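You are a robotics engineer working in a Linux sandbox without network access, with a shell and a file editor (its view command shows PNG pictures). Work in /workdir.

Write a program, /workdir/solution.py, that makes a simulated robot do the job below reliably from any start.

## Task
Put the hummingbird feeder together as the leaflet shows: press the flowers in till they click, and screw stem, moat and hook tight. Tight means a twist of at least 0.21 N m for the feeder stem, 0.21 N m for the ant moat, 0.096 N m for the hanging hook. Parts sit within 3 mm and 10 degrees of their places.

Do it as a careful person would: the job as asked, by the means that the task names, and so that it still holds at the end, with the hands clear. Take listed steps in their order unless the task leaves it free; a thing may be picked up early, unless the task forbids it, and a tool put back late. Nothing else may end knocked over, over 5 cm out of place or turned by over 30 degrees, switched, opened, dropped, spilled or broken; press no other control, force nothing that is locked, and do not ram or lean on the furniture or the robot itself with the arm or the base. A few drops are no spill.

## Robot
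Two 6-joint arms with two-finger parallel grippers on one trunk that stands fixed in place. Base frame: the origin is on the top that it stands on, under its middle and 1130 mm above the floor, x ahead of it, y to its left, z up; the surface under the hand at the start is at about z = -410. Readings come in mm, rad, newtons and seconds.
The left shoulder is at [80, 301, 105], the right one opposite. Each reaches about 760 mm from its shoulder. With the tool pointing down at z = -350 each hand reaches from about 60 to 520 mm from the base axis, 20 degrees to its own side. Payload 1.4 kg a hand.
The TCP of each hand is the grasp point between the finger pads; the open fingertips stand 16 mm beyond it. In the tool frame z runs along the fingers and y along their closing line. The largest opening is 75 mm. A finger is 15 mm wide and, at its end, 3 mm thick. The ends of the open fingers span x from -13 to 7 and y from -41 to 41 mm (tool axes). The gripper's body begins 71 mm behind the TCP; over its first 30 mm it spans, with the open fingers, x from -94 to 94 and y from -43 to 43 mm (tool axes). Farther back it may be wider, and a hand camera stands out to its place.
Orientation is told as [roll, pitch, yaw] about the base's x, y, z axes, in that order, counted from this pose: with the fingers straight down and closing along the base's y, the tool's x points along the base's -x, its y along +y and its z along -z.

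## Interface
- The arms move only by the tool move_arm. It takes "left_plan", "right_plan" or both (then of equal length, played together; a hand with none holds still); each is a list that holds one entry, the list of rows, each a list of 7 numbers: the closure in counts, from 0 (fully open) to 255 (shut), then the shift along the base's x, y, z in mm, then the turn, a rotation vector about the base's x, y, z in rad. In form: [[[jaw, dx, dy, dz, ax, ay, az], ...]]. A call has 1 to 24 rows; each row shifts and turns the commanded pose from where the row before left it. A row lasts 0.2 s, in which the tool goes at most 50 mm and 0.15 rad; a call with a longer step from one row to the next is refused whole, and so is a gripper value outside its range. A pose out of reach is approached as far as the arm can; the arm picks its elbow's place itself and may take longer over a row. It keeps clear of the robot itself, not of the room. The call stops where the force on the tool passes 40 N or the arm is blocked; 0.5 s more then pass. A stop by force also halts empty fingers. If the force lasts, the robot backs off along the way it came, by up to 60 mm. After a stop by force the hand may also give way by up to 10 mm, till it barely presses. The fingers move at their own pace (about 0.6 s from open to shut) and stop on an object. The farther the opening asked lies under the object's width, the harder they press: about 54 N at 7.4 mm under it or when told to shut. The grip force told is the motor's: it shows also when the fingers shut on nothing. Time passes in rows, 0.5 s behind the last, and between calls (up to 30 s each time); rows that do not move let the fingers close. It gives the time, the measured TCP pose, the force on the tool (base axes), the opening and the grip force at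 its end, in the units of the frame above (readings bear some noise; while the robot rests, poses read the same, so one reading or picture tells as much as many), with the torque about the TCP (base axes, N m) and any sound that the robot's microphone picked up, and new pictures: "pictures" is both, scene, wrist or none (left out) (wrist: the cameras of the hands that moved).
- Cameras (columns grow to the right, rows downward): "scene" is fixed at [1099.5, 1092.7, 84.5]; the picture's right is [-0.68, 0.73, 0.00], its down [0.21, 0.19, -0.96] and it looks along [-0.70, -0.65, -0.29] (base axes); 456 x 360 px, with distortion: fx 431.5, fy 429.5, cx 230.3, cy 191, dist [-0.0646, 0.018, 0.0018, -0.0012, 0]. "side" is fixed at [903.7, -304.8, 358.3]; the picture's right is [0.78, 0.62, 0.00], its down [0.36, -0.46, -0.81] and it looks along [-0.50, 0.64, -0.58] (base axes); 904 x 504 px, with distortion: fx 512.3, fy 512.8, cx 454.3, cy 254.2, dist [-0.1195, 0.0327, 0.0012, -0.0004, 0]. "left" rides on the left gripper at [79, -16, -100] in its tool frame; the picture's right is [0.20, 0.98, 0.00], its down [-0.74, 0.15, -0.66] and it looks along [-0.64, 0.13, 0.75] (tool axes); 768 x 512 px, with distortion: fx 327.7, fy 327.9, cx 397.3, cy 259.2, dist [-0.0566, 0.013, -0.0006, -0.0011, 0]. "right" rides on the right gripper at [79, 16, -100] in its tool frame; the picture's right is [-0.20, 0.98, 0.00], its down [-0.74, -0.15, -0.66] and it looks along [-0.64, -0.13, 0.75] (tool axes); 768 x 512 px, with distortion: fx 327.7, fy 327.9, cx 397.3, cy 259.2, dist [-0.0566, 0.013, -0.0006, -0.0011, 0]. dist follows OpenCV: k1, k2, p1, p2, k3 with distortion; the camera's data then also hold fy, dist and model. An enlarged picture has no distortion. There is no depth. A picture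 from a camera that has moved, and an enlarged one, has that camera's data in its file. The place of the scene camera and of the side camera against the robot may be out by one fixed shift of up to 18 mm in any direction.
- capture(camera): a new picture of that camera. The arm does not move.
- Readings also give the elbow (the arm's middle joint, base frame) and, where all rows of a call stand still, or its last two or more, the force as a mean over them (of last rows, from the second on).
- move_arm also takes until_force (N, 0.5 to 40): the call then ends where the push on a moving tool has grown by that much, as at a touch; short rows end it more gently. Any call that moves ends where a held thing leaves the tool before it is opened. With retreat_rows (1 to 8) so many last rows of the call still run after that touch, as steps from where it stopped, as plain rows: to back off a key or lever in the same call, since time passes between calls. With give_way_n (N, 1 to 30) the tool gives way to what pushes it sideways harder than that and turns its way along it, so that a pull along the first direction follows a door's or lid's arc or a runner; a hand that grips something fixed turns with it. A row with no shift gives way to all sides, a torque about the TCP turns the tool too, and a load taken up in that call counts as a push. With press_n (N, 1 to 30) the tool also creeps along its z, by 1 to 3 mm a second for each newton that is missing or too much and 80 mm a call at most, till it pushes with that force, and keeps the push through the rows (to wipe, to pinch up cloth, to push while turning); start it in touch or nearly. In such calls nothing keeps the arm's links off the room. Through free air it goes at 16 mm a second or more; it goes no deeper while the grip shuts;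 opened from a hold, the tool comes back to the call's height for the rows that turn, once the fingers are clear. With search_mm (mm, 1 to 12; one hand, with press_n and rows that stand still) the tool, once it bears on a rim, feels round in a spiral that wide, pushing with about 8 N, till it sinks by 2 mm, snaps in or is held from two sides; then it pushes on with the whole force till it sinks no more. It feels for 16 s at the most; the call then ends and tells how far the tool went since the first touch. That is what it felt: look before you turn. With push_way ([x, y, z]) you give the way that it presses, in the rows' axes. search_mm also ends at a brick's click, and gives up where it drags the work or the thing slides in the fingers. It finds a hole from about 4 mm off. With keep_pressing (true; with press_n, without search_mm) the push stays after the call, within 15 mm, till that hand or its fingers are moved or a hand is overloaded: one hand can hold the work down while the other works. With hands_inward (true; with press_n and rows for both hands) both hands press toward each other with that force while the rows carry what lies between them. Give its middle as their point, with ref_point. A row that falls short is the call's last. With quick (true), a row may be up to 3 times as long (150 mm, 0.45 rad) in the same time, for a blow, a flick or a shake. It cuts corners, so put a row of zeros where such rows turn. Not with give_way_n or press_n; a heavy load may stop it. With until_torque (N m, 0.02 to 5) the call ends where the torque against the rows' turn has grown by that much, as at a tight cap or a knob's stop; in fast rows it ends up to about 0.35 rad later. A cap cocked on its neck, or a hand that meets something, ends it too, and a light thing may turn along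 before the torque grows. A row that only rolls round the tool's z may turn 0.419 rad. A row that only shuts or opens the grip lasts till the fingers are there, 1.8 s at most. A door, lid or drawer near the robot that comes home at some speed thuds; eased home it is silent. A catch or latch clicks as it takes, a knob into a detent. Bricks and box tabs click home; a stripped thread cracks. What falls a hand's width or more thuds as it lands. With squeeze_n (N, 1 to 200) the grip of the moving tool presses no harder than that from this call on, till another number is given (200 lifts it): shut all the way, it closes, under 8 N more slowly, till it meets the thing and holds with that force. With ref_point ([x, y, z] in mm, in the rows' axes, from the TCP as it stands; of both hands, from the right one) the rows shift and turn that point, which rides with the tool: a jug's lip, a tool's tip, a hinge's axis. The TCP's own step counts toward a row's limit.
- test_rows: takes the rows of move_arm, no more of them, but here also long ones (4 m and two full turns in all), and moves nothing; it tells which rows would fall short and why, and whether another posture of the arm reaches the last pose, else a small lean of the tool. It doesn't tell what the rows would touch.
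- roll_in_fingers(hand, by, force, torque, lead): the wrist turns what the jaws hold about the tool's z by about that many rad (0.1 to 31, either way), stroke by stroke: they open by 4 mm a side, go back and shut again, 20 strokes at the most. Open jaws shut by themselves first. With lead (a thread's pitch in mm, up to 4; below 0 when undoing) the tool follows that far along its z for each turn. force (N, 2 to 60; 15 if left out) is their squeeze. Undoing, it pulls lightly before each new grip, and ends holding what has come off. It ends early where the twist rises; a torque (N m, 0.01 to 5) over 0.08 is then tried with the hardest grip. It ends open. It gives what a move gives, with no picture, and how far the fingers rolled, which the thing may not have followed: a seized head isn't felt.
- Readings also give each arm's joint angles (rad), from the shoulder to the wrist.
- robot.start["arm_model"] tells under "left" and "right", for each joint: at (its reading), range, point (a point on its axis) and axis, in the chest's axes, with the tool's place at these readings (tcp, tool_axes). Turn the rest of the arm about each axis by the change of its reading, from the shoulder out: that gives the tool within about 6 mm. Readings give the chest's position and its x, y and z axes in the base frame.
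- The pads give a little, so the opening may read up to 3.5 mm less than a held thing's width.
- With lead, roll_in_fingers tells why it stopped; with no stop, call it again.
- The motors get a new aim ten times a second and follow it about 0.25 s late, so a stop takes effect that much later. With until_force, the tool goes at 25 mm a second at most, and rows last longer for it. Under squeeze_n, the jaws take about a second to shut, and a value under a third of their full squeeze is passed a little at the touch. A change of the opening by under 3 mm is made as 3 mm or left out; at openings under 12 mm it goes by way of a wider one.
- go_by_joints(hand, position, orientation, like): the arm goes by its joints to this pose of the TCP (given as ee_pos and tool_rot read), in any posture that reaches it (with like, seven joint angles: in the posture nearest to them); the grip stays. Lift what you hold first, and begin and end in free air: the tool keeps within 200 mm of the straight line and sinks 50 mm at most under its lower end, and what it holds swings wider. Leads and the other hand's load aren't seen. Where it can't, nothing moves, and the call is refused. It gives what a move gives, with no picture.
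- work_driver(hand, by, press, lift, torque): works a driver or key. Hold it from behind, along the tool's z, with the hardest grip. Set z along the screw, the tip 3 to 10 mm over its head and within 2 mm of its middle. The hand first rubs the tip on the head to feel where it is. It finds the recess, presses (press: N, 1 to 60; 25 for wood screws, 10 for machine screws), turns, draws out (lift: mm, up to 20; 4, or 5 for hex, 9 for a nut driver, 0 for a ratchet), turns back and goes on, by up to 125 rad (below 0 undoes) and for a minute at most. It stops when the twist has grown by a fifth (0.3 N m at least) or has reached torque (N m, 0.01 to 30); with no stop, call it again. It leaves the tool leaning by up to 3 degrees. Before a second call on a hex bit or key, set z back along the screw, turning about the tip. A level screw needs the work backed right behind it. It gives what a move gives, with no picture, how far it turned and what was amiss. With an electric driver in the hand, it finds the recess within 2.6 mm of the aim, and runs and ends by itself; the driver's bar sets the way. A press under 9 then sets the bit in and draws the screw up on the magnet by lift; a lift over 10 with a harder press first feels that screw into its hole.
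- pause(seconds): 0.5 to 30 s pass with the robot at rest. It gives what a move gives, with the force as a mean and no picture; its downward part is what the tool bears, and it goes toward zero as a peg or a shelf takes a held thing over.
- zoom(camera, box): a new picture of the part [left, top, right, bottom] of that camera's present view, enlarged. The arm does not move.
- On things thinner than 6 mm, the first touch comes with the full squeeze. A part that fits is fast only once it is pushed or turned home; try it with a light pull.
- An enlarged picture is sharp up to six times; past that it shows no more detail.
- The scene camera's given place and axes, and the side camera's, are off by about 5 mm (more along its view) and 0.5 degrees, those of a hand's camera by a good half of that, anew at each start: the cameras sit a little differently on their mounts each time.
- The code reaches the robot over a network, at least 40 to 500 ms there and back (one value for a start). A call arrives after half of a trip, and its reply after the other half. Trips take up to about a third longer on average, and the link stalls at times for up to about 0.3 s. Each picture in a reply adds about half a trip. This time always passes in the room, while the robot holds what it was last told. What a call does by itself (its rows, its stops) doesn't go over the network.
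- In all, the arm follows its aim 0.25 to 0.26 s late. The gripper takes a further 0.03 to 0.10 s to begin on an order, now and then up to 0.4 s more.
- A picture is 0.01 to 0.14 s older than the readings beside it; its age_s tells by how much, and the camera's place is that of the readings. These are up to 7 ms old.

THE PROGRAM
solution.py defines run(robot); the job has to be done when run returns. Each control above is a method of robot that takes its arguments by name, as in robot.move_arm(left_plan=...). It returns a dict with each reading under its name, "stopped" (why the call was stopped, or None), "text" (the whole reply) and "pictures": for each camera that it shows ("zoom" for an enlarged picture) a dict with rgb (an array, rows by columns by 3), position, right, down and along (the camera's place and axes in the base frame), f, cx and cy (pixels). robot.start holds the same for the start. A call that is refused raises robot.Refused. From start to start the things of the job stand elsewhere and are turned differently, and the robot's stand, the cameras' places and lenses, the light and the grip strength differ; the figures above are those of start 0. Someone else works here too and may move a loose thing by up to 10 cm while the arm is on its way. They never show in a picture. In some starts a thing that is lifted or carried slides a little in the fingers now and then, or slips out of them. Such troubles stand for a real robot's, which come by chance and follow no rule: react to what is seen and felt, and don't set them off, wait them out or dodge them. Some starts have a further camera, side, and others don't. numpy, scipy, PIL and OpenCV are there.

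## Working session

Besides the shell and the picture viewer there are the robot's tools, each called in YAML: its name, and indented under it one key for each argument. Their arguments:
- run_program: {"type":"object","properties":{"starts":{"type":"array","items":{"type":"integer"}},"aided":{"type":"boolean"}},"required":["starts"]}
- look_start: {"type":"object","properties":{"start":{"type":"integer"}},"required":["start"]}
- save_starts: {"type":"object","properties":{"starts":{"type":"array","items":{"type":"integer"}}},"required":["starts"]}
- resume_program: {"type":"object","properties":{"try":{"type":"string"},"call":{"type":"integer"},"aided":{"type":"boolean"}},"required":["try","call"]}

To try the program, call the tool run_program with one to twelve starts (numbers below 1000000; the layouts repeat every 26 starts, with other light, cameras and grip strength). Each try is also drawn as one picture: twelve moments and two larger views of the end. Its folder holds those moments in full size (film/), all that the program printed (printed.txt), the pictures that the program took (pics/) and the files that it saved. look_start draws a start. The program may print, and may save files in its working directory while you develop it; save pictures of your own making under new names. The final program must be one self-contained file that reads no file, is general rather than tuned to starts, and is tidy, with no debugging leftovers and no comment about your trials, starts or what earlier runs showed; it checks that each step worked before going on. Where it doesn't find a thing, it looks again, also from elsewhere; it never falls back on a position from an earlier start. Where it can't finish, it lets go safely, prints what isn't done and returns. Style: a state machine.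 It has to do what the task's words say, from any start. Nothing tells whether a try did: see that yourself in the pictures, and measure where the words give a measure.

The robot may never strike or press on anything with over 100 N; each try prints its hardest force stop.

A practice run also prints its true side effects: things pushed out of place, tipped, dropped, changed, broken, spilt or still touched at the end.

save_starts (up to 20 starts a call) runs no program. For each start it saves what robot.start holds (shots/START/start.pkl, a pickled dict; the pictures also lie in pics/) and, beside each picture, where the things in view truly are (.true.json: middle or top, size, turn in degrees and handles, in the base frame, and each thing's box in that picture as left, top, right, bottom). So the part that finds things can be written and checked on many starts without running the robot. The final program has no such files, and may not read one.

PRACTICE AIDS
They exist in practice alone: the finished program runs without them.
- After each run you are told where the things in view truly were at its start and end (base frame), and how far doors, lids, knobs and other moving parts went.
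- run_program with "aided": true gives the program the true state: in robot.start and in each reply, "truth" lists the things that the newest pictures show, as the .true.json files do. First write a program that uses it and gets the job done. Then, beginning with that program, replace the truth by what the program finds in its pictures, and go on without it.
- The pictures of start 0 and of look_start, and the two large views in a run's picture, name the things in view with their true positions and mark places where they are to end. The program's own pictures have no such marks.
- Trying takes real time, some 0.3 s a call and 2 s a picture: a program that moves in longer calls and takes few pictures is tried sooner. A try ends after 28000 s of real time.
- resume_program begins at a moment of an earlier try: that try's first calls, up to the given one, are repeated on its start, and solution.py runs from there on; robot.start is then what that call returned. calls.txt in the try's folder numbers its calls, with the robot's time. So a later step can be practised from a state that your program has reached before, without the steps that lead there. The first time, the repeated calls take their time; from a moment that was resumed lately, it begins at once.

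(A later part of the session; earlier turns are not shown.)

```bash
cd /workdir/dev; cat p10_geom.py p20_parts.py p25_steps.py
```

```text
import contextlib
import copy
import enum
import functools
import itertools
from collections import namedtuple

import cv2
import numpy as np
from scipy.optimize import least_squares
from scipy.spatial import ConvexHull
from scipy.spatial.transform import Rotation

UP = np.array([0.0, 0.0, 1.0])
DOWNWARD = np.diag([-1.0, 1.0, -1.0])      # tool axes with the fingers straight down
TABLE_Z = -410.0
TABLE = np.array([(215, -200), (605, 950)])    # corners of the area in which parts may be


# ---------------------------------------------------------------- geometry

def unit(v):
    v = np.asarray(v, float)
    return v / np.maximum(np.linalg.norm(v, axis=-1, keepdims=True), 1e-12)


def turn(rotvec):
    return cv2.Rodrigues(np.asarray(rotvec, float))[0]


def rotvec(matrix):
    return Rotation.from_matrix(matrix).as_rotvec()


def turn_onto(a, b):
    """The shortest turn that takes direction a to direction b."""
    axis = np.cross(a, b)
    return turn(unit(axis) * np.arctan2(np.linalg.norm(axis), np.dot(a, b)))


def angle_between(a, b):
    return np.arccos(np.clip(np.dot(a, b), -1, 1))


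def wrap(angle, period=2 * np.pi):
    return (angle + period / 2) % period - period / 2


def squared_up(columns):
    """The turn nearest to three roughly orthogonal axes."""
    u, _, v = np.linalg.svd(np.transpose(columns))
    return u @ v


def but(things, *left_out):
    return [thing for thing in things if thing not in left_out]


def circle(radius, z, count):
    angles = np.arange(count) * 2 * np.pi / count
    return np.c_[radius * np.cos(angles), radius * np.sin(angles), np.full(count, z)]


class Pose:
    """A rigid placement: axes R and origin p."""

    def __init__(self, p=(0, 0, 0), R=None):
        self.p = np.array(p, float)
        self.R = np.eye(3) if R is None else np.array(R, float)

    def __matmul__(self, other):
        R = self.R @ other.R
        return Pose(self.p + self.R @ other.p, 1.5 * R - 0.5 * R @ R.T @ R)     # keeps the axes square

    def __call__(self, points):
        return np.asarray(points, float) @ self.R.T + self.p

    @property
    def inverse(self):
        return Pose(-self.R.T @ self.p, self.R.T)

    @property
    def axis(self):
        return self.R[:, 2]

    @property
    def spin(self):
        return np.arctan2(self.R[1, 0], self.R[0, 0])

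    def levelled(self, about=None):
        return self.turned(turn_onto(self.axis, UP), about)

    def shifted(self, shift):
        return Pose(self.p + shift, self.R)

    def turned(self, R, about=None):
        about = self.p if about is None else about
        return Pose(about + R @ (self.p - about), R @ self.R)

    def nudged(self, step):
        return Pose(self.p + step[:3], turn(step[3:]) @ self.R)

    def step_to(self, other):
        return np.r_[other.p - self.p, rotvec(other.R @ self.R.T)]


# ---------------------------------------------------------------- the parts

# Colours are given relative to the table top's.
COLOURS = {
    "table": (1.0, 1.0, 1.0), "red": (0.9, 0.25, 0.32), "green": (0.3, 0.65, 0.45),
    "yellow": (1.15, 0.97, 0.38), "orange": (1.1, 0.6, 0.25), "brass": (0.75, 0.6, 0.22),
    "white": (1.15, 1.22, 1.38), "clear": (0.95, 1.0, 1.09), "dark": (0.25, 0.22, 0.25),
    "wood": (0.8, 0.65, 0.45),
}
COLOUR_NAMES = list(COLOURS)
PORTS = circle(40, 10, 6)                  # the mouths of the cover's holes


def lathe(colour, *outline, at=(0.0, 0.0)):
    """Segments (x, y, r0, z0, r1, z1, colour) of a surface turned about a vertical axis."""
    return [(*at, *a, *b, COLOUR_NAMES.index(colour)) for a, b in zip(outline, outline[1:])]


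def stud(z, length):
    return lathe("brass", (2.9, z), (2.9, z + length - 1), (2, z + length), (0, z + length))


def petals():
    return sum((lathe("yellow", (0, 12.8), (5.3, 12.8), (5.3, 21), (0, 21), at=point[:2])
                for point in circle(7.3, 0, 5)), [])


# Each shape stands on its own z = 0, sizes in mm.
SHAPES = {name: np.array(segments) for name, segments in {
    "dish": lathe("clear", (56, 0), (60, 3), (60, 13), (66, 15), (66, 17), (60, 17), (60, 34),
                  (58, 34), (58, 3), (0, 3))
    + lathe("red", (11.8, 3), (11.8, 10), (8, 10), (8, 47), (5.5, 50), (0, 50)) + stud(50, 12),
    "ring": lathe("red", (62.2, 0), (64.8, 0), (65.6, 2), (65.6, 10), (65, 11), (61.7, 11),
                  (61.7, 2), (62.2, 0))
    + lathe("red", (86.4, 0), (90.3, 0), (90.3, 4), (89.3, 5), (86, 5), (86.4, 0)),
    "guard": lathe("white", (8.5, 0), (52, 0), (52, 3), (13, 3), (13, 15), (12, 16), (8.5, 16),
                   (8.5, 0)),
    "cover": lathe("red", (8.5, 6.2), (56, 6.2), (56, 0), (57.5, 0), (57.5, 6), (64, 6), (64, 9),
                   (63, 10), (14, 10), (14, 23), (13, 24), (8.5, 24), (8.5, 6.2)),
    "flower": lathe("yellow", (0, 0), (4, 0), (4.5, 1), (4.5, 12.8))
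    + lathe("yellow", (5, 21), (0, 21)) + petals()
    + lathe("orange", (4.5, 21.1), (0, 21.1)) + lathe("dark", (1.5, 21.2), (0, 21.2)),
    "stem": lathe("red", (0, 0), (12.5, 0), (13, 15), (5, 23), (5, 67), (11, 73), (11, 75), (4, 75),
                  (4, 85), (0, 85)) + stud(85, 12),
    "shade": lathe("green", (4.6, 22), (67, 0), (69, 0), (69, 1.5), (40, 16), (13, 25), (13, 34),
                   (4.6, 34), (4.6, 22)),
    "moat": lathe("red", (0, 0), (21, 0), (24, 3), (24, 25), (23, 26), (21.5, 26), (21.5, 3), (7, 3),
                  (7, 29), (0, 29)) + stud(29, 10),
    "hook": lathe("brass", (0, 0), (9.7, 0), (10, 12.5), (1.8, 15.5), (1.8, 27), (0, 27)),
    "socket": lathe("wood", (21, 0), (21, 11), (0, 11)),      # the holder round one flower
}.items()}

# What tells how a part is turned: points, the colour they have or lack, and the part's symmetry.
WIRE = np.array([(13.2 * np.cos(a), 0, 44 + 13.2 * np.sin(a)) for a in np.linspace(-1.1, 3.2, 24)])
WIRE_BALL = np.vstack([WIRE @ turn(UP * angle).T for angle in np.arange(8) * np.pi / 4])
SHAPES["whole hook"] = np.vstack([SHAPES["hook"]] + [
    lathe("brass", (0, z - 2.3), (2.3, z), (0, z + 2.3), at=(x, 0)) for x, _, z in WIRE])
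MARKS = {
    "ring": (np.vstack([circle(r, 4, 6) for r in (72, 76, 80)]), "red", 1, 6),
    "cover": (np.vstack([circle(r, 8, 6) for r in (38.5, 40, 41.5)]), "red", -1, 6),
    "flower": (np.vstack([circle(r, 21, 5) for r in (10.5, 11.5)]), "yellow", 1, 5),
    "hook": (WIRE, "brass", 1, 1),
}


@functools.cache
def surface(kind):
    """Points all over a shape."""
    points = [WIRE_BALL] if kind == "hook" else []
    for x, y, r0, z0, r1, z1, _ in SHAPES[kind]:
        for r, z in np.linspace((r0, z0), (r1, z1), int(np.hypot(r1 - r0, z1 - z0) / 7) + 2):
            points.append(circle(r, z, int(min(2 * r, 8 + r)) + 1) + [x, y, 0])
    return np.unique(np.vstack(points).round(1), axis=0)


class Part:
    def __init__(self, kind, pose):
        self.kind = kind
        self.pose = pose
        self.shape = SHAPES[kind]
        self.height = self.shape[:, [3, 5]].max()
        self.radius = np.max(self.shape[:, [2, 4]].max(1) + np.hypot(*self.shape[:, :2].T))
        self.size = np.hypot(self.radius, self.height / 2)
        self.small = self.radius < 30
        self.tipping = np.arctan2(self.shape[self.shape[:, 3] < 1, 2].max(), 0.35 * self.height)
        self.ported = False
        self.tries = 0

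    def show_ports(self):
        """Adds the holes to the cover's shape, once it is known how the cover is turned."""
        walls = [lathe("red", (4.8, 6.2), (4.8, 9.4), (5.4, 10), at=point[:2]) for point in PORTS]
        self.shape, self.ported = np.vstack([SHAPES[self.kind], *walls]), True

    @property
    def middle(self):
        return self.pose([0, 0, self.height / 2])

    @property
    def upright(self):
        return angle_between(self.pose.axis, UP) < 0.17

    @property
    def lowest(self):
        return self.pose(surface(self.kind))[:, 2].min()

    def cast(self, eye, rays):
        """How far each ray from eye runs till it meets the part, and the colour there."""
        x, y, r0, z0, r1, z1, colour = self.shape.T
        o = self.pose.inverse(eye)
        d = rays @ self.pose.R
        dx, dy, dz = d[:, :1], d[:, 1:2], d[:, 2:]
        ox, oy = o[0] - x, o[1] - y
        flat = z0 == z1
        slope = (r1 - r0) / np.where(flat, 1, z1 - z0)
        radius = r0 + slope * (o[2] - z0)
        a = dx ** 2 + dy ** 2 - (slope * dz) ** 2
        b = ox * dx + oy * dy - radius * slope * dz
        c = ox ** 2 + oy ** 2 - radius ** 2
        with np.errstate(divide="ignore", invalid="ignore"):
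            t = (z0 - o[2]) / dz
            where = ox + t * dx + 1j * (oy + t * dy)
            hit = flat & (t > 0) & ((np.abs(where) - r0) * (np.abs(where) - r1) <= 0)
            if self.ported:
                folded = np.abs(where) * np.exp(1j * wrap(np.angle(where), np.pi / 3))
                hit &= np.abs(folded - PORTS[0, 0]) > np.where(z0 < 10, 4.8, 5.4)
            reach = np.where(hit, t, np.inf)
            root = np.sqrt(b * b - a * c)
            for t in ((-b - root) / a, (-b + root) / a):
                z = o[2] + t * dz
                hit = ~flat & (t > 0) & ((z - z0) * (z - z1) <= 0)
                reach = np.minimum(reach, np.where(hit, t, np.inf))
        return reach.min(1), colour[reach.argmin(1)].astype(int)

    def contours(self, eye, spacing):
        """Points and tangents on the creases and on the outlines as seen from eye."""
        o = self.pose.inverse(eye)
        points, tangents = [], []
        rims = np.unique(np.r_[self.shape[:, :4], self.shape[:, [0, 1, 4, 5]]], axis=0)
        for x, y, r, z in rims[rims[:, 2] > 0]:
            a = np.linspace(0, 2 * np.pi, max(16, int(2 * np.pi * r / spacing)), endpoint=False)
            points.append(np.c_[x + r * np.cos(a), y + r * np.sin(a), 0 * a + z])
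            tangents.append(np.c_[-np.sin(a), np.cos(a), 0 * a])
        for x, y, r0, z0, r1, z1, _ in self.shape:
            if z0 == z1:
                continue
            cosine = (r0 + (r1 - r0) / (z1 - z0) * (o[2] - z0)) / np.hypot(o[0] - x, o[1] - y)
            count = int(np.hypot(r1 - r0, z1 - z0) / spacing + 0.5)
            if abs(cosine) >= 1 or not count:
                continue
            share = (np.arange(count)[:, None] + 0.5) / count
            for side in (-1, 1):
                a = np.arctan2(o[1] - y, o[0] - x) + side * np.arccos(cosine)
                ends = np.array([[x + r * np.cos(a), y + r * np.sin(a), z]
                                 for r, z in ((r0, z0), (r1, z1))])
                points.append(ends[0] + share * (ends[1] - ends[0]))
                tangents.append(np.tile(unit(ends[1] - ends[0]), (count, 1)))
        return self.pose(np.vstack(points)), np.vstack(tangents) @ self.pose.R.T


def extent(parts):
    """The middle and the radius of a ball round some parts."""
    largest = max(parts, key=lambda part: part.size)
    return largest.middle, max(np.hypot(np.linalg.norm(part.middle - largest.middle), part.size)
                               for part in parts)


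def first_hit(parts, eye, rays):
    """Distance, colour and part index of what each ray meets first (the table if nothing)."""
    reach = np.full(len(rays), np.inf)
    colour = np.zeros(len(rays), int)
    which = np.full(len(rays), -1)
    for index, part in enumerate(parts):
        miss = np.linalg.norm(np.cross(rays, part.middle - eye), axis=1)
        near = np.flatnonzero(miss < part.size + 1)
        if len(near):
            t, c = part.cast(eye, rays[near])
            nearer = t < reach[near]
            hit = near[nearer]
            reach[hit], colour[hit], which[hit] = t[nearer], c[nearer], index
    return reach, colour, which


# The leaflet's steps. Heights are those of a part's foot over the dish's: where it meets its mate,
# where it comes to rest when slid on, and where it is home. twist is what counts as tight.
Step = namedtuple("Step", "kind entry rest home twist")
STEPS = [Step("ring", 34, 18, 18, 0), Step("guard", 50, 10, 10, 0), Step("cover", 44, 28, 28, 0),
         *[Step("flower", 38.5, 30, 29, 0)] * len(PORTS),
         Step("stem", 62, 55, 52, 0.21), Step("shade", 127, 105, 105, 0),
         Step("moat", 149, 142, 139, 0.21), Step("hook", 178, 174, 168, 0.096)]
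PITCH = 1.0
```

```bash
cd /workdir/dev; cat p30_vision.py p35_tumbled.py
```

```text
# ---------------------------------------------------------------- pictures

def tone(colour):
    """Hue shares and a lightly weighted brightness, so that shadows change it little."""
    total = colour.sum(-1, keepdims=True) + 0.06
    return np.concatenate([(colour + 0.02) / total, 0.08 * np.log(total)], -1)


TONES = tone(np.array(list(COLOURS.values())))
ALIKE = {"yellow": ["brass"], "brass": ["yellow"], "white": ["clear"], "clear": ["white"]}


class View:
    """One picture with its camera; colours are relative to the table top's."""

    def __init__(self, picture, pose, table_colour):
        self.pose = pose
        self.focal = np.array([picture["f"], picture.get("fy", picture["f"])])
        self.centre = np.array([picture["cx"], picture["cy"]])
        self.dist = np.array(picture.get("dist", np.zeros(5)), float)
        self.colour = cv2.GaussianBlur(picture["rgb"].astype(np.float32), (0, 0), 0.8)
        self.colour /= np.float32(table_colour)
        self.size = np.array(self.colour.shape[1::-1])
        self.hidden = np.zeros(self.colour.shape[:2], np.uint8)
        scores = tone(self.colour) @ np.float32(TONES.T) - np.float32((TONES ** 2).sum(1) / 2)
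        self.nearest = scores.argmax(-1).astype(np.uint8)

    def project(self, points):
        q = self.pose.inverse(points)
        depth = np.maximum(q[..., 2], 1.0)
        x, y = np.clip(q[..., 0] / depth, -3, 3), np.clip(q[..., 1] / depth, -3, 3)
        k1, k2, p1, p2, k3 = self.dist
        r2 = x * x + y * y
        gain = 1 + r2 * (k1 + r2 * (k2 + r2 * k3))
        return self.centre + self.focal * np.stack(
            [x * gain + 2 * p1 * x * y + p2 * (r2 + 2 * x * x),
             y * gain + 2 * p2 * x * y + p1 * (r2 + 2 * y * y)], -1)

    def rays(self, pixels):
        matrix = np.diag([*self.focal, 1.0])
        matrix[:2, 2] = self.centre
        flat = cv2.undistortPoints(np.reshape(pixels, (-1, 1, 2)).astype(float), matrix, self.dist)
        return unit(np.c_[flat[:, 0], np.ones(len(flat))] @ self.pose.R.T)

    def scale(self, point):
        """Pixels to the millimetre at a point."""
        return self.focal[0] / max(self.pose.inverse(point)[2], 20.0)

    def frames(self, point, margin):
        """Whether a point lies in the picture, or less than margin (mm) outside it."""
        beyond = np.abs(self.project(point) - self.size / 2) - self.size / 2
        return self.pose.inverse(point)[2] > 40 and beyond.max() < margin * self.scale(point)

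    def shows(self, pixels):
        inside = np.all((pixels >= 2) & (pixels < self.size - 3), axis=-1)
        u, v = np.moveaxis(np.clip(pixels, 0, self.size - 1).astype(int), -1, 0)
        return inside & (self.hidden[v, u] == 0)

    def sample(self, pixels):
        """Colours at a two-dimensional array of pixels."""
        return cv2.remap(self.colour, pixels.astype(np.float32), None, cv2.INTER_LINEAR,
                         borderMode=cv2.BORDER_REPLICATE)

    def hide(self, points):
        """Leaves out of account what lies behind the hull of these points."""
        if np.all(self.pose.inverse(points)[:, 2] > 5):
            outline = cv2.convexHull(self.project(points).round().astype(np.int32))
            cv2.fillConvexPoly(self.hidden, outline, 1)
            cv2.polylines(self.hidden, [outline], True, 1, 4)

    def copy(self):
        view = copy.copy(self)
        view.hidden = self.hidden.copy()
        return view

    def without(self, parts):
        view = self.copy()
        for part in parts:
            view.hide(part.contours(self.pose.p, 8.0)[0])
        return view

    def has_colour(self, points, name, strictly=False):
        """For each point: 1 if it is seen in that colour, -1 if in another, 0 if it is not seen."""
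        right = np.isin(COLOUR_NAMES, [name] + ([] if strictly else ALIKE.get(name, [])))
        pixels = self.project(points) + 0.5
        u, v = np.moveaxis(np.clip(pixels, 0, self.size - 1).astype(int), -1, 0)
        return np.where(right[self.nearest[v, u]], 1, -1) * self.shows(pixels)


def spot(view, parts, radius, step=3.0):
    """Finds the level shift, within radius, for which the colours of some parts agree best.

    Returns that shift and the agreement, which is 1 at best.
    """
    eye, (middle, size) = view.pose.p, extent(parts)
    across = turn_onto(UP, unit(middle - eye))[:, :2]
    grid = np.mgrid[-1:1:48j, -1:1:48j].reshape(2, -1).T
    rays = unit(middle + 1.1 * (size + 6) * grid @ across.T - eye)
    reach, colour, _ = first_hit(parts, eye, rays)
    hit = np.isfinite(reach)
    border = cv2.dilate(np.uint8(hit.reshape(48, 48)), np.ones((7, 7), np.uint8)).ravel() > hit
    points = eye + rays * np.where(hit, reach, np.linalg.norm(middle - eye))[:, None]
    colours, counts = np.unique(colour[hit], return_counts=True)
    groups = [(hit & (colour == c), c, np.sqrt(n)) for c, n in zip(colours, counts) if n > 8]
    total = sum(weight for *_, weight in groups)
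    groups.append((border, colours[counts.argmax()], -total))
    offsets = np.arange(-(radius // step), radius // step + 1) * step
    shifts = np.stack(np.meshgrid(offsets, offsets, 0), -1).reshape(-1, 3)
    score = np.zeros(len(shifts))
    for chosen, c, weight in groups:
        probes = points[chosen]
        if len(probes):
            probes = probes[np.linspace(0, len(probes) - 1, min(len(probes), 50)).astype(int)]
            agreement = view.has_colour(shifts[:, None] + probes, COLOUR_NAMES[c], weight < 0)
            score += weight * agreement.mean(1)
    score /= 2 * total
    best = np.argmax(score - 0.03 * np.linalg.norm(shifts, axis=1) / radius)
    return shifts[best], score[best]


def find_spin(view, part):
    """Turns the part about its axis till its marks agree with the view; tells how well they do."""
    points, colour, sign, symmetry = MARKS[part.kind]
    angles = np.arange(60) * 2 * np.pi / 60 / symmetry
    turned = np.array([points @ turn(UP * angle).T for angle in angles])
    score = sign * view.has_colour(part.pose(turned), colour).mean(1)
    peak = np.maximum(0, score - (score.max() + np.median(score)) / 2)
    peak *= np.abs(wrap(symmetry * (angles - angles[score.argmax()]))) < 1.3
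    angle = np.angle(np.sum(peak * np.exp(1j * symmetry * angles))) / symmetry
    part.pose = part.pose @ Pose(R=turn(UP * angle))
    return (score.max() - score.min()) / 2


class Edges:
    """The changes of colour that some parts should cause in a view, and where they do."""

    def __init__(self, view, parts, others, spacing):
        eye = view.pose.p
        found = [part.contours(eye, spacing) for part in parts]
        points, tangents = (np.vstack(column) for column in zip(*found))
        seen = view.shows(view.project(points))
        points, tangents = points[seen], tangents[seen]
        across = unit(np.cross(points - eye, tangents))
        scene = [*parts, *others]
        t0, c0, _ = first_hit(scene, eye, unit(points - 0.08 * across - eye))
        t1, c1, _ = first_hit(scene, eye, unit(points + 0.08 * across - eye))
        if parts[0].kind == "flower":          # the holder may lie behind it
            c0[np.isinf(t0)] = c1[np.isinf(t1)] = COLOUR_NAMES.index("wood")
        keep = (c0 != c1) & (np.minimum(t0, t1) > np.linalg.norm(points - eye, axis=1) - 2)
        self.view = view
        self.points = points[keep]
        self.change = TONES[c1[keep]] - TONES[c0[keep]]
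        along = unit(view.project(self.points + 0.1 * tangents[keep]) - view.project(self.points))
        normal = along[:, ::-1] * [1, -1]
        aside = view.project(self.points + 0.1 * across[keep]) - view.project(self.points)
        self.normal = normal * np.sign(np.sum(normal * aside, 1))[:, None]

    def search(self, reach):
        """Looks for each edge up to reach pixels to either side of where it should be."""
        view = self.view
        offsets = np.arange(-int(reach) - 5, int(reach) + 6)
        start = view.project(self.points)
        line = start[:, None] + offsets[:, None] * self.normal[:, None]
        aside = 1.5 * (self.normal[:, ::-1] * [1, -1])[:, None]
        colour = sum(view.sample(line + k * aside) for k in (-1, 0, 1)) / 3
        strength = np.sum(self.change ** 2, 1)
        level = np.einsum("nsk,nk->ns", tone(colour), self.change / strength[:, None])
        rise = (level[:, 4:] - level[:, :-4])[:, 3:-3] * view.shows(line[:, 5:-5])
        best = np.argmax(np.minimum(rise, 0.7 + 0.1 * rise)
                         * np.exp(-0.5 * (offsets[5:-5] / (1.2 * reach)) ** 2), 1)
        rows = np.arange(len(best))[:, None]
        self.found = rise[rows[:, 0], best] > 0.22
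        window = colour[rows, best[:, None] + np.arange(1, 10)] ** 2
        span = window[:, -1] - window[:, 0]
        share = np.einsum("nsk,nk->ns", window - window[:, :1], span)
        share = np.clip(share / (np.sum(span ** 2, 1)[:, None] + 1e-9), 0, 1)
        offset = offsets[5 + best] + 4.5 - share.sum(1)
        self.pixels = start + offset[:, None] * self.normal
        self.weight = self.found * np.minimum(1, strength / 0.12 ** 2)
        self.plainness = np.minimum(1, strength / 0.04 ** 2) ** 2

    def misfit(self, points):
        return np.sum((self.view.project(points) - self.pixels) * self.normal, 1)


class Fit:
    """What a view tells of a pose: share and length of the edges that agree, and linear equations."""

    def __init__(self, pose, share=0.0, length=0.0, equations=np.zeros((7, 7))):
        self.pose, self.share, self.length = pose, share, length
        self.good = share > 0.5
        self.equations = np.linalg.qr(equations, mode="r")[:6]

    def misfit(self, pose):
        return self.equations @ np.r_[self.pose.step_to(pose), 1]

    def slopes_about(self, point):
        """How the misfit grows with a shift, and with a turn about a point."""
        shift, twist = self.equations[:, :3], self.equations[:, 3:6]
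        return np.c_[shift, twist + np.cross(self.pose.p - point, shift)]


def fit(view, parts, others=(), slack=6.0, shift=10.0, tilt=0.05, spin=0.01):
    """Moves the parts as one body onto their edges in the view.

    slack is how far (mm) they may be off in the picture; shift (mm), tilt and spin (rad) tell how
    well their pose is known. The first part's pose stands for the whole.
    """
    first = parts[0].pose
    seats = [first.inverse @ part.pose for part in parts]
    scale = view.scale(first.p)
    prior = np.diag(np.r_[np.ones(3) / np.square(shift), np.ones(3) / tilt ** 2])
    prior[3:, 3:] += np.outer(first.axis, first.axis) * (1 / spin ** 2 - 1 / tilt ** 2)
    spacing = np.clip(max(part.shape[:, 2].max() for part in parts) / 16, 0.8, 3.0)
    reach = max(slack * scale, 4)
    for _ in range(int(np.ceil(np.log(reach / 4) / np.log(1.7))) + 2):
        edges = Edges(view, parts, others, spacing)
        if len(edges.points) < 12:
            return Fit(first)
        edges.search(reach)
        pose = parts[0].pose
        local = pose.inverse(edges.points)
        for cutoff in np.geomspace(1.5 * reach, max(reach / 2.5, 2.5), 4):
            error = edges.misfit(pose(local))
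            slopes = np.stack([edges.misfit(pose.nudged(step)(local)) - error
                               for step in 1e-4 * np.eye(6)], 1) / 1e-4
            weight = edges.weight * np.maximum(0, 1 - (error / cutoff) ** 2) ** 2
            weight = weight / (0.5 * cutoff) ** 2 * min(1, 60 / (weight.sum() + 1e-9))
            information = slopes.T @ (weight[:, None] * slopes) + prior
            pull = slopes.T @ (weight * error) + prior @ first.step_to(pose)
            pose = pose.nudged(-np.linalg.solve(information, pull))
        for part, seat in zip(parts, seats):
            part.pose = pose @ seat
        reach = max(reach / 1.7, 4)
    error = edges.misfit(pose(local))
    agreeing = edges.plainness[edges.found & (np.abs(error) < max(1.5, 0.5 * scale))].sum()
    return Fit(pose, agreeing / edges.plainness.sum(), agreeing * spacing,
               np.sqrt(weight)[:, None] * np.c_[slopes, error])


def measure(view, part, others, radius, sink=0.3, tilt=0.008):
    """Fits a part that stands within radius of where it is thought to be.

    It is left where it was unless the fit is good.
    """
    before = part.pose
    if radius < 50 and not view.frames(part.middle, part.size / 3):
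        return Fit(before)
    shift, score = spot(view, [part], radius) if radius else (0, 1)
    if score < (0.35 if radius > 50 and part.small else 0.15):
        return Fit(before)
    petalled = part.kind == "flower"
    for start in (shift, 0) if 0 < radius < 10 else (shift,):
        part.pose, clear = before.shifted(start), view.copy()
        if part.kind == "hook":
            clear.hide(part.pose(WIRE_BALL))
        for slack in (5.0, 1.5):
            if petalled:
                find_spin(clear, part)
            result = fit(clear, [part], others, slack, np.array([8, 8, sink]), tilt,
                         spin=0.2 if petalled else 0.01)
        if result.good and result.length > 1.5 * part.radius:
            return result
    part.pose = before
    return Fit(before)


def search(views, part, known, **leeway):
    """Seeks a part all over the table, apart from the known ones; returns a view that shows it."""
    found = []
    for view in views:
        masked = view.without(known)
        for x, y in itertools.product(range(250, 620, 120), range(-100, 870, 120)):
            trial = Part(part.kind, Pose([x, y, part.pose.p[2]], part.pose.R))
            if view.frames(trial.middle, 70):
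                shift, score = spot(masked, [trial], 60, 4)
                found.append((score, trial.pose.shifted(shift), view))
    for score, pose, view in sorted(found, key=lambda entry: -entry[0])[:5]:
        trial = Part(part.kind, pose)
        if score > 0.35 and measure(view, trial, known, 0, **leeway).good:
            part.pose = trial.pose
            return view
    return None


def find_fingertip(view, point):
    """The pixel of a dark fingertip near a point; the view is given in tool axes."""
    y, z = np.mgrid[-9:9:0.1, -18:12:0.1]
    plane = point + np.stack([0 * y, y, z], -1)
    colour = view.sample(view.project(plane))
    level = np.minimum(colour.max(-1) + 2 * np.ptp(colour, axis=-1), 1.0)
    dark = level < (np.percentile(level[:, :40], 20) + np.median(level[:, -40:])) / 2
    _, labels = cv2.connectedComponents(cv2.morphologyEx(np.uint8(dark), cv2.MORPH_OPEN,
                                                         np.ones((7, 7), np.uint8)))
    finger = labels == np.bincount(labels[:, :40].ravel(), dark[:, :40].ravel()).argmax()
    end = z[finger].max()
    cap = finger & (z > end - 0.8)
    if end > 11 or np.ptp(y[cap]) > 4.5:
        return None
    return view.project(point + [0, y[cap].mean(), end + 0.05])

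# ---------------------------------------------------------------- finding what has fallen

# The colour of each part, the others that it may show, and that of a mark on one of its ends.
TINTS = {"flower": ("yellow brass", "orange", "orange"), "hook": ("brass yellow", "wood", ""),
         "stem": ("red", "brass yellow", "brass yellow"), "moat": ("red", "brass yellow", "brass yellow"),
         "ring": ("red", "", ""), "cover": ("red", "", ""), "guard": ("white", "clear", ""),
         "shade": ("green", "", "")}


def unexplained(view, known, *tints):
    """For each set of colours, a map of the view: 1 where it shows one of them that no known
    part accounts for, below 0 where it shows another, 0 where it cannot tell."""
    grid = np.moveaxis(np.mgrid[1:view.size[1]:3, 1:view.size[0]:3][::-1], 0, -1)
    reach, colour, _ = first_hit(known, view.pose.p, view.rays(grid))

    def widened(flags):
        return cv2.dilate(cv2.resize(np.uint8(flags.reshape(grid.shape[:2])), view.size), np.ones((5, 5)))

    for names in tints:
        own = np.isin(COLOUR_NAMES, names.split())
        level = np.where(own[view.nearest], 1 - widened(own[colour]), 0.4 * widened(reach < np.inf) - 0.6)
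        yield np.float32(level * (view.hidden == 0))


def blurred_at(image, view, points, blur):
    smooth = cv2.GaussianBlur(image, (0, 0), blur)
    return cv2.remap(smooth, view.project(points).astype(np.float32), None, cv2.INTER_LINEAR)


def stray_colour(views, part, known, top):
    """The point below top at which the views agree on seeing the part's colour; None if nowhere."""
    (x0, y0), (x1, y1) = TABLE
    points = np.moveaxis(np.mgrid[x0:x1:3, y0:y1:3, TABLE_Z + 6:top:4], 0, -1)
    points = points.reshape(len(points), -1, 3)
    votes, voters = 0, 1
    for view in views:
        level, = unexplained(view, known, TINTS[part.kind][0])
        blur = 0.55 * part.size * view.focal[0] / (view.pose.p[2] - TABLE_Z)
        votes += np.sqrt(blurred_at(np.maximum(0, level), view, points, blur))
        votes += 0.3 * blurred_at(np.minimum(0, level), view, points, blur)
        voters += view.shows(view.project(points))
    votes = votes / voters - np.linalg.norm((points - part.pose.p) * [1, 1, 3], axis=-1) / 6000
    note("   votes", part.kind, votes.max(), points.reshape(-1, 3)[votes.argmax()])
    return points.reshape(-1, 3)[votes.argmax()] if votes.max() > 0.04 else None


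class Screen:
    """What a view shows round a point, laid out for matching with drawings of a part."""

    HALF, PLAY = 32, 22                    # half the drawing's width, and how far it may shift

    def __init__(self, view, known, tints, centre, pitch):
        self.eye, self.pitch = view.pose.p, pitch
        self.marked = np.isin(COLOUR_NAMES, tints[2].split())
        span = np.arange(-self.HALF - self.PLAY, self.HALF + self.PLAY + 1) * pitch
        across = turn_onto(UP, unit(centre - self.eye))[:, :2]
        points = centre + np.dstack(np.meshgrid(span, span)) @ across.T
        self.rays = unit(points - self.eye)
        body, mark, colour = (
            blurred_at(image, view, points, 0.3 * pitch * view.scale(centre))
            for image in (*unexplained(view, known, " ".join(tints), tints[2]), view.colour))
        slope = np.sqrt(np.square(np.gradient(np.log(colour + 0.08), axis=(0, 1))).sum((0, 3)))
        crease = (np.minimum(1, slope / 0.12) - 0.4) * cv2.dilate(np.abs(body), np.ones((5, 5)))
        self.evidence = np.float32(np.dstack([body, 6 * (mark + 0.3), crease]))

    def match(self, part):
        """How well outline, mark and creases agree at the best shift; also the ray to that place,
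        and how much of the part has its colour there."""
        drawn = self.rays[self.PLAY:-self.PLAY, self.PLAY:-self.PLAY]
        reach, colour, _ = first_hit([part], self.eye, drawn.reshape(-1, 3))
        depth = np.minimum(reach, 1e4).reshape(drawn.shape[:2])
        creases = cv2.Laplacian(depth, -1) > 0.7 * self.pitch
        layers = [depth < 1e4, self.marked[colour].reshape(depth.shape), 2500 * creases / creases.sum()]
        response = cv2.matchTemplate(self.evidence, np.float32(np.dstack(layers)), cv2.TM_CCORR)
        row, column = np.unravel_index(response.argmax(), response.shape)
        return (response.max(), self.rays[row + self.HALF, column + self.HALF],
                self.evidence[row:row + len(depth), column:column + len(depth), 0][layers[0]].mean())


def see_tumbled(view, part, others):
    """Measures anew a part that does not stand upright; tells whether it is still there."""
    before = part.pose
    if not fit(view, [part], others, 4, 2.0, 0.04, 0.05).good:
        part.pose = before
    note("   tumbled", before.step_to(part.pose)[:3], spot(view, [part], 6)[1])
    return spot(view, [part], 6)[1] > 0.2


def find_attitude(views, part, known, centre):
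    """Tries the part turned every way about a centre; tells whether some pose suits the views."""
    model = Part("whole hook" if part.kind == "hook" else part.kind, part.pose)
    screens = [Screen(view, known, TINTS[part.kind], centre, model.size / 30)
               for view in views if view.frames(centre, 0)]

    def rate(R):
        model.pose = Pose(centre, R) @ Pose(-UP * model.height / 2)
        gains, rays, shares = zip(*(screen.match(model) for screen in screens))
        across = np.eye(3) - np.einsum("ni,nj->nij", rays, rays)
        pull = np.einsum("nij,nj->i", across, [screen.eye - centre for screen in screens])
        model.pose = model.pose.shifted(np.linalg.solve(across.sum(0) + 0.01 * np.eye(3), pull))
        gap = model.lowest - TABLE_Z
        return (sum(gains) * (1 - 0.02 * max(0, -2 - gap)), np.mean(shares),
                model.pose.shifted(-UP * gap if gap < 3 else 0))

    if len(screens) < 2:
        return False
    random = np.random.default_rng(0)
    trials = [rate(R) for R in Rotation.random(600, random).as_matrix()]
    for count, steps, stride in ((14, 25, 0.25), (3, 50, 0.12)):
        trials = sorted(trials, key=lambda trial: -trial[0])[:count]
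        for index in list(range(count)) * steps:
            R = turn(random.normal(size=3) * stride * random.random()) @ trials[index][2].R
            trials[index] = max(trials[index], rate(R), key=lambda trial: trial[0])
    _, share, pose = max(trials, key=lambda trial: trial[0])
    note("   attitude", part.kind, share, pose.p - UP * TABLE_Z, np.degrees(np.arccos(pose.axis[2])), truth(Part(part.kind, pose)))
    if share > 0.35:
        part.pose = pose
    return share > 0.35
```

```bash
cd /workdir/dev; cat p40_arm.py p50_hand.py p60_survey.py
```

```text
# ---------------------------------------------------------------- the arm's build

REAL_JOINTS = [0, 1, 3, 4, 5, 6]
FINGERTIP = np.array([6.0, 1.6, 15.3])     # its corner on the camera's side, from the pad's middle
PAD_END = np.array([1.0, 0.0, 17.0])       # middle of the fingertips, as they meet things

# Convex pieces of one finger (y counts from its pad) and of the gripper's body, in tool axes.
KNEE = [(6, 0, -13), (6, 7, -13), (-30, 0, -13), (-30, 7, -13)]
FINGER = [np.array([(6, 0, 15.5), (6, 3.3, 15.5), (-4, 0, 15.5), (-4, 3.3, 15.5), *KNEE]),
          np.array([(5, 0, -71), (5, 25, -71), (5, 25, -52), (-70, 0, -45), (-70, 20, -62), *KNEE])]
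HOUSING = np.array([(x, y, z) for x in (-94, 7) for y in (-43, 43) for z in (-66, -100)])


def hand_pieces(opening):
    return [HOUSING] + [(piece + [0, opening / 2, 0]) * [1, side, 1]
                        for piece in FINGER for side in (-1, 1)]


def heading_of(tool):
    """The direction on the table at right angles to the closing line, away from the camera."""
    return np.arctan2(-tool.R[0, 1], tool.R[1, 1])


def tool_reading(reply, hand="left"):
    R = Rotation.from_euler("xyz", reply[hand + "_tool_rot"]).as_matrix()
    return Pose(reply[hand + "_ee_pos"], R @ DOWNWARD)


def camera_reading(picture):
    return Pose(picture["position"], squared_up([picture[k] for k in ("right", "down", "along")]))


class Chain:
    """The joints of the left arm as its own model tells them."""

    def __init__(self, start):
        model = start["arm_model"]["left"]
        chest = np.array(start["chest position"])
        self.zero, self.limits, points, axes = (
            np.array(model[key])[REAL_JOINTS] for key in ("at", "range", "point", "axis"))
        self.points, self.axes = points + chest, unit(axes)
        self.tool = Pose(model["tcp"] + chest, squared_up(model["tool_axes"]))

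    def frames(self, joints):
        """The tool's pose, and a point and the axis of each joint."""
        R, p = np.eye(3), np.zeros(3)
        points, axes = np.empty((2, 6, 3))
        for i, angle in enumerate(joints - self.zero):
            points[i], axes[i] = R @ self.points[i] + p, R @ self.axes[i]
            R = R @ turn(self.axes[i] * angle)
            p = points[i] - R @ self.points[i]
        return Pose(p, R) @ self.tool, points, axes

    def pose(self, joints):
        return self.frames(joints)[0]

    def torques(self, joints, point, force):
        """The torque (N m) that a force at a point puts on each joint."""
        _, points, axes = self.frames(joints)
        return np.cross(axes, point - points) @ force / 1000

    def weight(self, joints):
        """Roughly the torque that the arm's own weight puts on each joint."""
        tool, points, axes = self.frames(joints)
        middles = np.vstack([(points[1:4] + points[2:5]) / 2, points[5], points[5] + 40 * tool.axis])
        masses = np.array([1.5, 1.0, 0.45, 0.4, 0.6]) * (np.arange(1, 6) >= np.arange(6)[:, None])
        levers = np.cross(axes[:, None], middles - points[:, None])[..., 2]
        return -0.00981 * np.sum(masses * levers, 1)

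    def solve(self, pose, joints):
        """Joint angles for a tool pose, sought from the given ones; None if there are none."""
        for _ in range(25):
            tool, points, axes = self.frames(joints)
            error = tool.step_to(pose) * [1, 1, 1, 200, 200, 200]
            if np.abs(error).max() < 0.01:
                return joints
            slopes = np.vstack([np.cross(axes, tool.p - points).T, 200 * axes.T])
            step = slopes.T @ np.linalg.solve(slopes @ slopes.T + 9 * np.eye(6), error)
            joints = joints + step * min(1, 0.5 / np.abs(step).max())
            joints[2] = max(joints[2], 0.05)
        return None


class Build:
    """Where the tool and its camera truly are for given joint readings.

    The errors are: height and tilt of the stand, an offset for each joint, the sag of three joints
    per N m, the play of the first joint, and the camera's place on its mount.
    """

    EXPECTED = np.r_[np.zeros(9), 0, 0.0008, 0.012, 0.0023, np.zeros(6)]
    SPREAD = np.r_[10, 0.02, 0.02, 1e-4, [0.03] * 4, 0.1, 0.0005, 0.0005, 0.005, 0.001,
                   [3] * 3, [0.006] * 3]

    def __init__(self, chain, read_mount, errors=EXPECTED):
        self.chain, self.read_mount, self.errors = chain, read_mount, errors
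        self.stand = Pose((0, 0, errors[0])).turned(turn([*errors[1:3], 0]), chain.points[0])
        self.mount = read_mount.nudged(errors[13:])

    def bend(self, weight, lean):
        """What the joints stand beyond their readings."""
        errors = self.errors
        return errors[3:9] + np.r_[-errors[12] * lean, errors[9:12] * weight[1:4], 0, 0]

    def tool(self, joints, lean=0.0):
        return self.stand @ self.chain.pose(joints + self.bend(self.chain.weight(joints), lean))

    def solve(self, pose, near, lean=0.0, margin=0.02):
        """The joint readings that put the tool at a true pose; None if it is out of reach."""
        joints = self.chain.solve(self.stand.inverse @ pose, near)
        if joints is None:
            return None
        joints = joints - self.bend(self.chain.weight(joints), lean)
        low, high = self.chain.limits.T
        return joints if np.all((joints > low + margin) & (joints < high - margin)) else None


def calibrate(build, surveys, tips, places):
    """Fits the arm's errors and the parts' places to what the camera saw.

    surveys holds (joints, lean, camera pose assumed, {kind: Fit}), tips holds (view, point in the
    tool, pixel), places the rough position of each kind.
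    """
    kinds = list(places)
    count = len(Build.EXPECTED)
    jitter = np.r_[[0.4] * 3, [0.002] * 3]
    weights, whiteners = [], []
    for joints, _, camera, fits in surveys:
        weights.append(build.chain.weight(joints))
        slopes = np.vstack([fit.slopes_about(camera.p) for fit in fits.values()]) * jitter
        whiteners.append(np.linalg.inv(np.linalg.cholesky(np.eye(len(slopes)) + slopes @ slopes.T)))

    def unpack(values):
        spots = {kind: np.r_[xy, TABLE_Z] for kind, xy in zip(kinds, values[count:].reshape(-1, 2))}
        return Build(build.chain, build.read_mount, values[:count]), spots

    def misfit(values):
        trial, spots = unpack(values)
        rows = [(trial.errors - Build.EXPECTED) / Build.SPREAD]
        for (joints, lean, camera, fits), weight, whitener in zip(surveys, weights, whiteners):
            true = trial.stand @ build.chain.pose(joints + trial.bend(weight, lean)) @ trial.mount
            back = camera @ true.inverse
            rows.append(whitener @ np.concatenate([
                fit.misfit(back @ Pose(spots[kind], fit.pose.R)) for kind, fit in fits.items()]))
        for view, point, pixel in tips:
            view.pose = trial.mount
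            rows.append((view.project(point) - pixel) / (0.12 * view.scale(point)))
        return np.concatenate(rows)

    start = np.r_[build.errors, np.ravel([places[kind][:2] for kind in kinds])]
    scale = np.r_[Build.SPREAD, np.full(2 * len(kinds), 5.0)]
    result = least_squares(misfit, start, x_scale=scale, loss="soft_l1", f_scale=1.5, max_nfev=25)
    return *unpack(result.x), np.sqrt(np.mean(result.fun ** 2))

# ---------------------------------------------------------------- moving the hand

class Setback(Exception):
    """A step did not work out and has to be taken up again."""


class Hand:
    """The left arm, steered in true poses, with its gripper and camera."""

    TRAIL = np.array([4, 12, 6.5, 7, 5, 4]) / 1000     # how far each joint trails its command
    DRAW_IN = 4.0
    STIFFNESS = np.array([80, 80, 80, 10, 10, 10])     # N m per rad

    def __init__(self, robot):
        self.robot = robot
        start = robot.start
        self.chain = Chain(start)
        self.build = Build(self.chain,
                           tool_reading(start).inverse @ camera_reading(start["pictures"]["left"]))
        self.aim = self.goal = np.array(start["left_joint angles"])[REAL_JOINTS]
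        self.way = self.trim = np.zeros(6)
        self.lean = 0.0
        self.closure = 0.0
        self.sounds = ""
        self.table_colour = np.ones(3)
        self.read(start)

    def read(self, reply):
        joints = np.array(reply["left_joint angles"])[REAL_JOINTS]
        tool, points, axes = self.chain.frames(joints)
        slopes = np.vstack([np.cross(axes, tool.p - points).T / 0.15, axes.T / 0.001])
        error = tool.step_to(tool_reading(reply)) / np.repeat([0.15, 0.001], 3)
        joints += np.linalg.solve(slopes.T @ slopes + np.eye(6) / 0.0007 ** 2, slopes.T @ error)
        self.joints = joints
        self.clock = reply["t"]
        self.opening = reply["left_grip_width"]
        self.twist = reply["left_ft_torque"][2]
        self.sounds += "".join(line for line in reply.get("text", "").splitlines()
                               if line.startswith("heard"))

    @property
    def pose(self):
        return self.build.tool(self.joints, self.lean)

    def command(self, aims, **options):
        """Commands the joints through the aims; tells whether the arm was left to do so."""
        last, rows, swivel = self.chain.pose(self.aim), [], self.joints[0]
        for aim in aims:
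            if abs(aim[0] - swivel) > 0.008:
                self.lean, swivel = np.sign(aim[0] - swivel), aim[0]
            goal = self.chain.pose(aim)
            length = np.linalg.norm(last.step_to(goal).reshape(2, 3), axis=1)
            for left in range(int(np.max(length / [48, 0.145])) + 1, 0, -1):
                step = last.step_to(goal) / left
                step = np.r_[step[:3].round(1), step[3:].round(3)]
                last = last.nudged(step)
                rows.append([self.closure, *step.tolist()])
        for first in range(0, len(rows), 24):
            reply = self.robot.move_arm(left_plan=[rows[first:first + 24]], **options)
            self.read(reply)
            if reply["stopped"] or "out of reach" in reply["text"]:
                self.aim = self.goal = self.joints
                self.way = self.trim = np.zeros(6)
                return False
        reached = self.chain.solve(last, aim)
        self.aim = aim if reached is None else reached
        return True

    def follow(self, path, press=0.0, **options):
        """Takes the joints through some postures, leading them by as much as they trail.

        With press, they are also led by what makes the tool bear down with that force.
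        """
        aims = []
        give = 1 / self.STIFFNESS + self.build.errors[[9, 9, 10, 11, 11, 11]]
        for joints in path:
            self.way = np.clip(self.way + (joints - self.goal) / 0.002, -1, 1)
            self.goal = joints
            load = self.chain.torques(joints, self.chain.pose(joints)(PAD_END), -press * UP)
            aims.append(joints + self.TRAIL * self.way + self.trim + give * load)
        return self.command(aims, **options)

    def go(self, path):
        """Follows a path on which nothing should be in the way."""
        if not path:
            raise Setback("the arm has no way there")
        if not self.follow(path):
            raise Setback("the arm was stopped on its way")

    def sweep(self, first, last):
        """The postures on the way from one to another by the joints."""
        poses = [self.chain.pose(joints) for joints in np.linspace(first, last, 9)]
        longest = np.max([np.linalg.norm(a.step_to(b).reshape(2, 3), axis=1)
                          for a, b in zip(poses, poses[1:])], 0)
        return list(np.linspace(first, last, int(8 * np.max(longest / [32, 0.11])) + 2)[1:])

    def through(self, joints, poses):
        """The postures that lead on from one through some poses; none if they are out of reach."""
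        path = [joints]
        for pose in poses:
            path.append(self.build.solve(pose, path[-1], self.lean, 0.0))
            if path[-1] is None:
                return []
        return path[1:]

    def line(self, joints, pose, stride):
        """The postures, stride mm apart, on a straight line to a pose."""
        start = self.build.tool(joints, self.lean)
        step = start.step_to(pose)
        count = int(max(np.linalg.norm(step[:3]) / stride, np.linalg.norm(step[3:]) / 0.1)) + 1
        return self.through(joints, [start.nudged(step * (i + 1) / count) for i in range(count)])

    def move(self, pose, stride=10.0):
        path = self.line(self.goal, pose, stride)
        self.go(path + path[-1:])

    def off(self, pose):
        """How far the tool is from a pose, in mm; height and turn count less."""
        return np.linalg.norm(self.pose.step_to(pose) * [1, 1, 0.4, 30, 30, 15])

    def come_down(self, pose, rise=9.0):
        """Comes down onto a pose in free air, each joint from one side, and learns from the miss."""
        top = self.line(self.goal, pose.shifted(UP * rise), 10)
        down = top and self.line(top[-1], pose, 3.1)
        if down:
            travel = down[-1] - top[-1]
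            sway = np.where(travel > 0.001, -1, 1) * np.maximum(0, 0.008 - np.abs(travel))
            down = top + [top[-1] + sway, top[-1]] + down + down[-1:] * 3
        self.go(down)
        miss = self.goal - self.joints
        note("  down", self.pose.step_to(pose)[:3], (self.trim * 1000).round(), self.way.round(1))
        trim = self.trim + (0.45 if np.abs(miss).max() < 0.02 else 0.9) * miss
        self.trim = np.clip(trim, -0.012, 0.012)
        self.aim = self.aim - (trim - self.trim)   # more than friction: the command has strayed

    def settle(self, pose, tolerance):
        for _ in range(4):
            if self.off(pose) > tolerance:
                self.come_down(pose)
        if self.off(pose) > tolerance + 2.5:
            raise Setback("the hand does not come to its place")

    def lift(self, height):
        """Goes straight up, by less if the arm does not reach so high.

        The arm draws in as its joints reverse, so it is aimed outward by as much.
        """
        outward = turn(UP * self.bearing(self.pose.p)) @ [self.DRAW_IN, 0, 0]
        for rise in np.arange(height, 0, -10):
            path = self.through(self.goal, [self.pose.shifted(outward + UP * z)
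                                            for z in np.linspace(min(8, rise), rise, int(rise / 10) + 1)])
            if path:
                return self.go(path + path[-1:])

    def relax(self):
        self.goal, self.way = self.joints, np.zeros(6)
        self.command([self.joints] * 2)

    def set_opening(self, opening):
        self.closure = float(np.clip(round(255 * (1 - opening / 75)), 0, 255))
        self.command([self.aim])

    def picture(self):
        return self.robot.capture(camera="left")["pictures"]["left"]

    def look(self):
        return self.view(self.picture(), self.pose, self.opening)

    def look_closer(self, view, point, radius):
        """An enlarged picture of what lies round a point in the present view."""
        half = np.clip(radius * view.scale(point), 43, 250) * np.array([1.5, 1])
        centre = np.clip(view.project(point), half, view.size - half)
        box = np.r_[centre - half, centre + half].astype(int).tolist()
        picture = self.robot.zoom(camera="left", box=box)["pictures"]["zoom"]
        return self.view(picture, self.pose, self.opening)

    def view(self, picture, tool, opening):
        """A picture with its true camera, and with the hand itself masked."""
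        view = View(picture, tool @ self.build.mount, self.table_colour)
        for piece in hand_pieces(opening):
            view.hide(tool(piece))
        return view

    def guess(self, pose):
        """A posture from which to seek the joints for a pose."""
        outward = self.bearing(pose.p)
        return np.array([-outward, 1.2, 1.3, 0.5, 1.57, wrap(heading_of(pose) - outward)])

    def posture(self, pose):
        return self.build.solve(pose, self.guess(pose))

    def bearing(self, point):
        x, y, _ = point - self.chain.points[0]
        return np.arctan2(y, x)

    def facing(self, point, yaw=0.0, tilt=0.0):
        return turn(UP * (self.bearing(point) + yaw)) @ turn([0, -tilt, 0]) @ DOWNWARD

# ---------------------------------------------------------------- getting one's bearings

# Outlooks: bearing (deg) and distance from the arm's base, height, yaw and tilt (deg) of the tool.
CLOSE_UPS = [(48, 440, -240, 0, 10), (42, 400, -240, 80, 0), (20, 370, -230, -75, 0),
             (5, 280, -260, 0, 20), (0, 400, -240, 60, -15), (-15, 400, -230, 100, 0),
             (-40, 400, -250, 0, 0), (-35, 300, -240, -50, 15), (-25, 290, -250, 20, 25),
             (-5, 330, -270, 0, -5)]
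OVERVIEW = [(-38, 300, -90, 0, -20), (-30, 330, -90, 0, -3), (0, 320, -90, 0, -5),
            (35, 350, -90, 0, -18), (42, 380, -90, 0, 0)]
LANDMARKS = ["dish", "ring", "guard", "cover", "shade", "moat", "stem"]


def park_right_arm(robot):
    shift = np.array([300, -250, 112]) - robot.start["right_ee_pos"]
    count = int(np.linalg.norm(shift) / 35) + 1
    robot.move_arm(right_plan=[[[0, *(shift / count).tolist(), 0, 0, 0]] * count])


def outlook_pose(hand, outlook):
    bearing, distance, z, yaw, tilt = outlook
    point = hand.chain.points[0] * [1, 1, 0] + turn(UP * np.radians(bearing)) @ [distance, 0, z]
    return Pose(point, hand.facing(point, np.radians(yaw), np.radians(tilt)))


def outlooks_round(hand, point, z):
    """Outlooks on a place on the table from three sides."""
    distance = np.linalg.norm((point - hand.chain.points[0])[:2])
    reach = np.clip(distance - 50, 300, 400)
    return [(np.degrees(hand.bearing(point) + side * 110 / distance), reach, z, -40 * side,
             np.clip((distance - reach - 50) / 5, -20, 15)) for side in (-1, 0, 1)]


def visit(hand, outlook):
    """Takes a picture from an outlook; returns it with the joint readings."""
    joints = hand.posture(outlook_pose(hand, outlook))
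    if joints is not None:
        hand.go(hand.sweep(hand.joints, joints) + [joints] * 4)
    return hand.picture(), hand.joints, hand.lean, hand.opening


def shot_view(hand, shot):
    picture, joints, lean, opening = shot
    return hand.view(picture, hand.build.tool(joints, lean), opening)


def table_colour(view):
    """The commonest colour on the part of the table before the arm."""
    points = np.stack(np.mgrid[260:500:6, 100:550:6, TABLE_Z:TABLE_Z + 1], -1).reshape(1, -1, 3)
    pixels = view.project(points)
    return np.median(view.sample(pixels)[view.shows(pixels)], 0)


def see_fingertips(hand):
    """Pixels of both fingertips at several openings, which tie the camera to the fingers."""
    tips = []
    for opening in (20, 48, 75):
        hand.set_opening(opening)
        picture = hand.robot.zoom(camera="left", box=[250, 120, 550, 320])["pictures"]["zoom"]
        view = View(picture, hand.build.mount, hand.table_colour)
        for side in (-1, 1):
            point = (FINGERTIP + [0, hand.opening / 2, 0]) * [1, side, 1]
            pixel = find_fingertip(view, point)
            if pixel is not None:
                tips.append((view, point, pixel))
    return tips


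def survey(hand):
    """Looks over the table and learns the arm's errors; returns the views, the newest first."""
    hand.table_colour = table_colour(shot_view(hand, visit(hand, OVERVIEW[2])))
    tips = see_fingertips(hand)
    shots = [visit(hand, outlook) for outlook in CLOSE_UPS]
    tips += see_fingertips(hand)
    shots += [visit(hand, outlook) for outlook in OVERVIEW]
    if len(tips) < 4:
        raise Setback("the fingertips cannot be made out")
    views = [shot_view(hand, shot) for shot in shots[len(CLOSE_UPS):]]
    parts = [Part(kind, Pose([0, 0, TABLE_Z])) for kind in LANDMARKS]
    places = {part.kind: part.pose.p for part in parts if search(views, part, [], sink=8, tilt=0.03)}
    for radius, sink, tilt in ((40, 8, 0.03), (8, 2, 0.01)):
        surveys = []
        for shot in shots:
            view = shot_view(hand, shot)
            parts = [Part(kind, Pose(place)) for kind, place in places.items()]
            fits = {part.kind: measure(view, part, but(parts, part), radius, sink, tilt)
                    for part in parts}
            fits = {kind: result for kind, result in fits.items() if result.share > 0.65}
            if fits:
                surveys.append((shot[1], shot[2], view.pose, fits))
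        if len(surveys) < 6:
            raise Setback("too few of the parts are in sight")
        hand.build, places, scatter = calibrate(hand.build, surveys, tips, places)
        note("survey", [len(s[3]) for s in surveys], len(tips), round(scatter, 2))
    return ([shot_view(hand, shot) for shot in shots[::-1]],
            [Part(kind, Pose(place)) for kind, place in places.items()])
```

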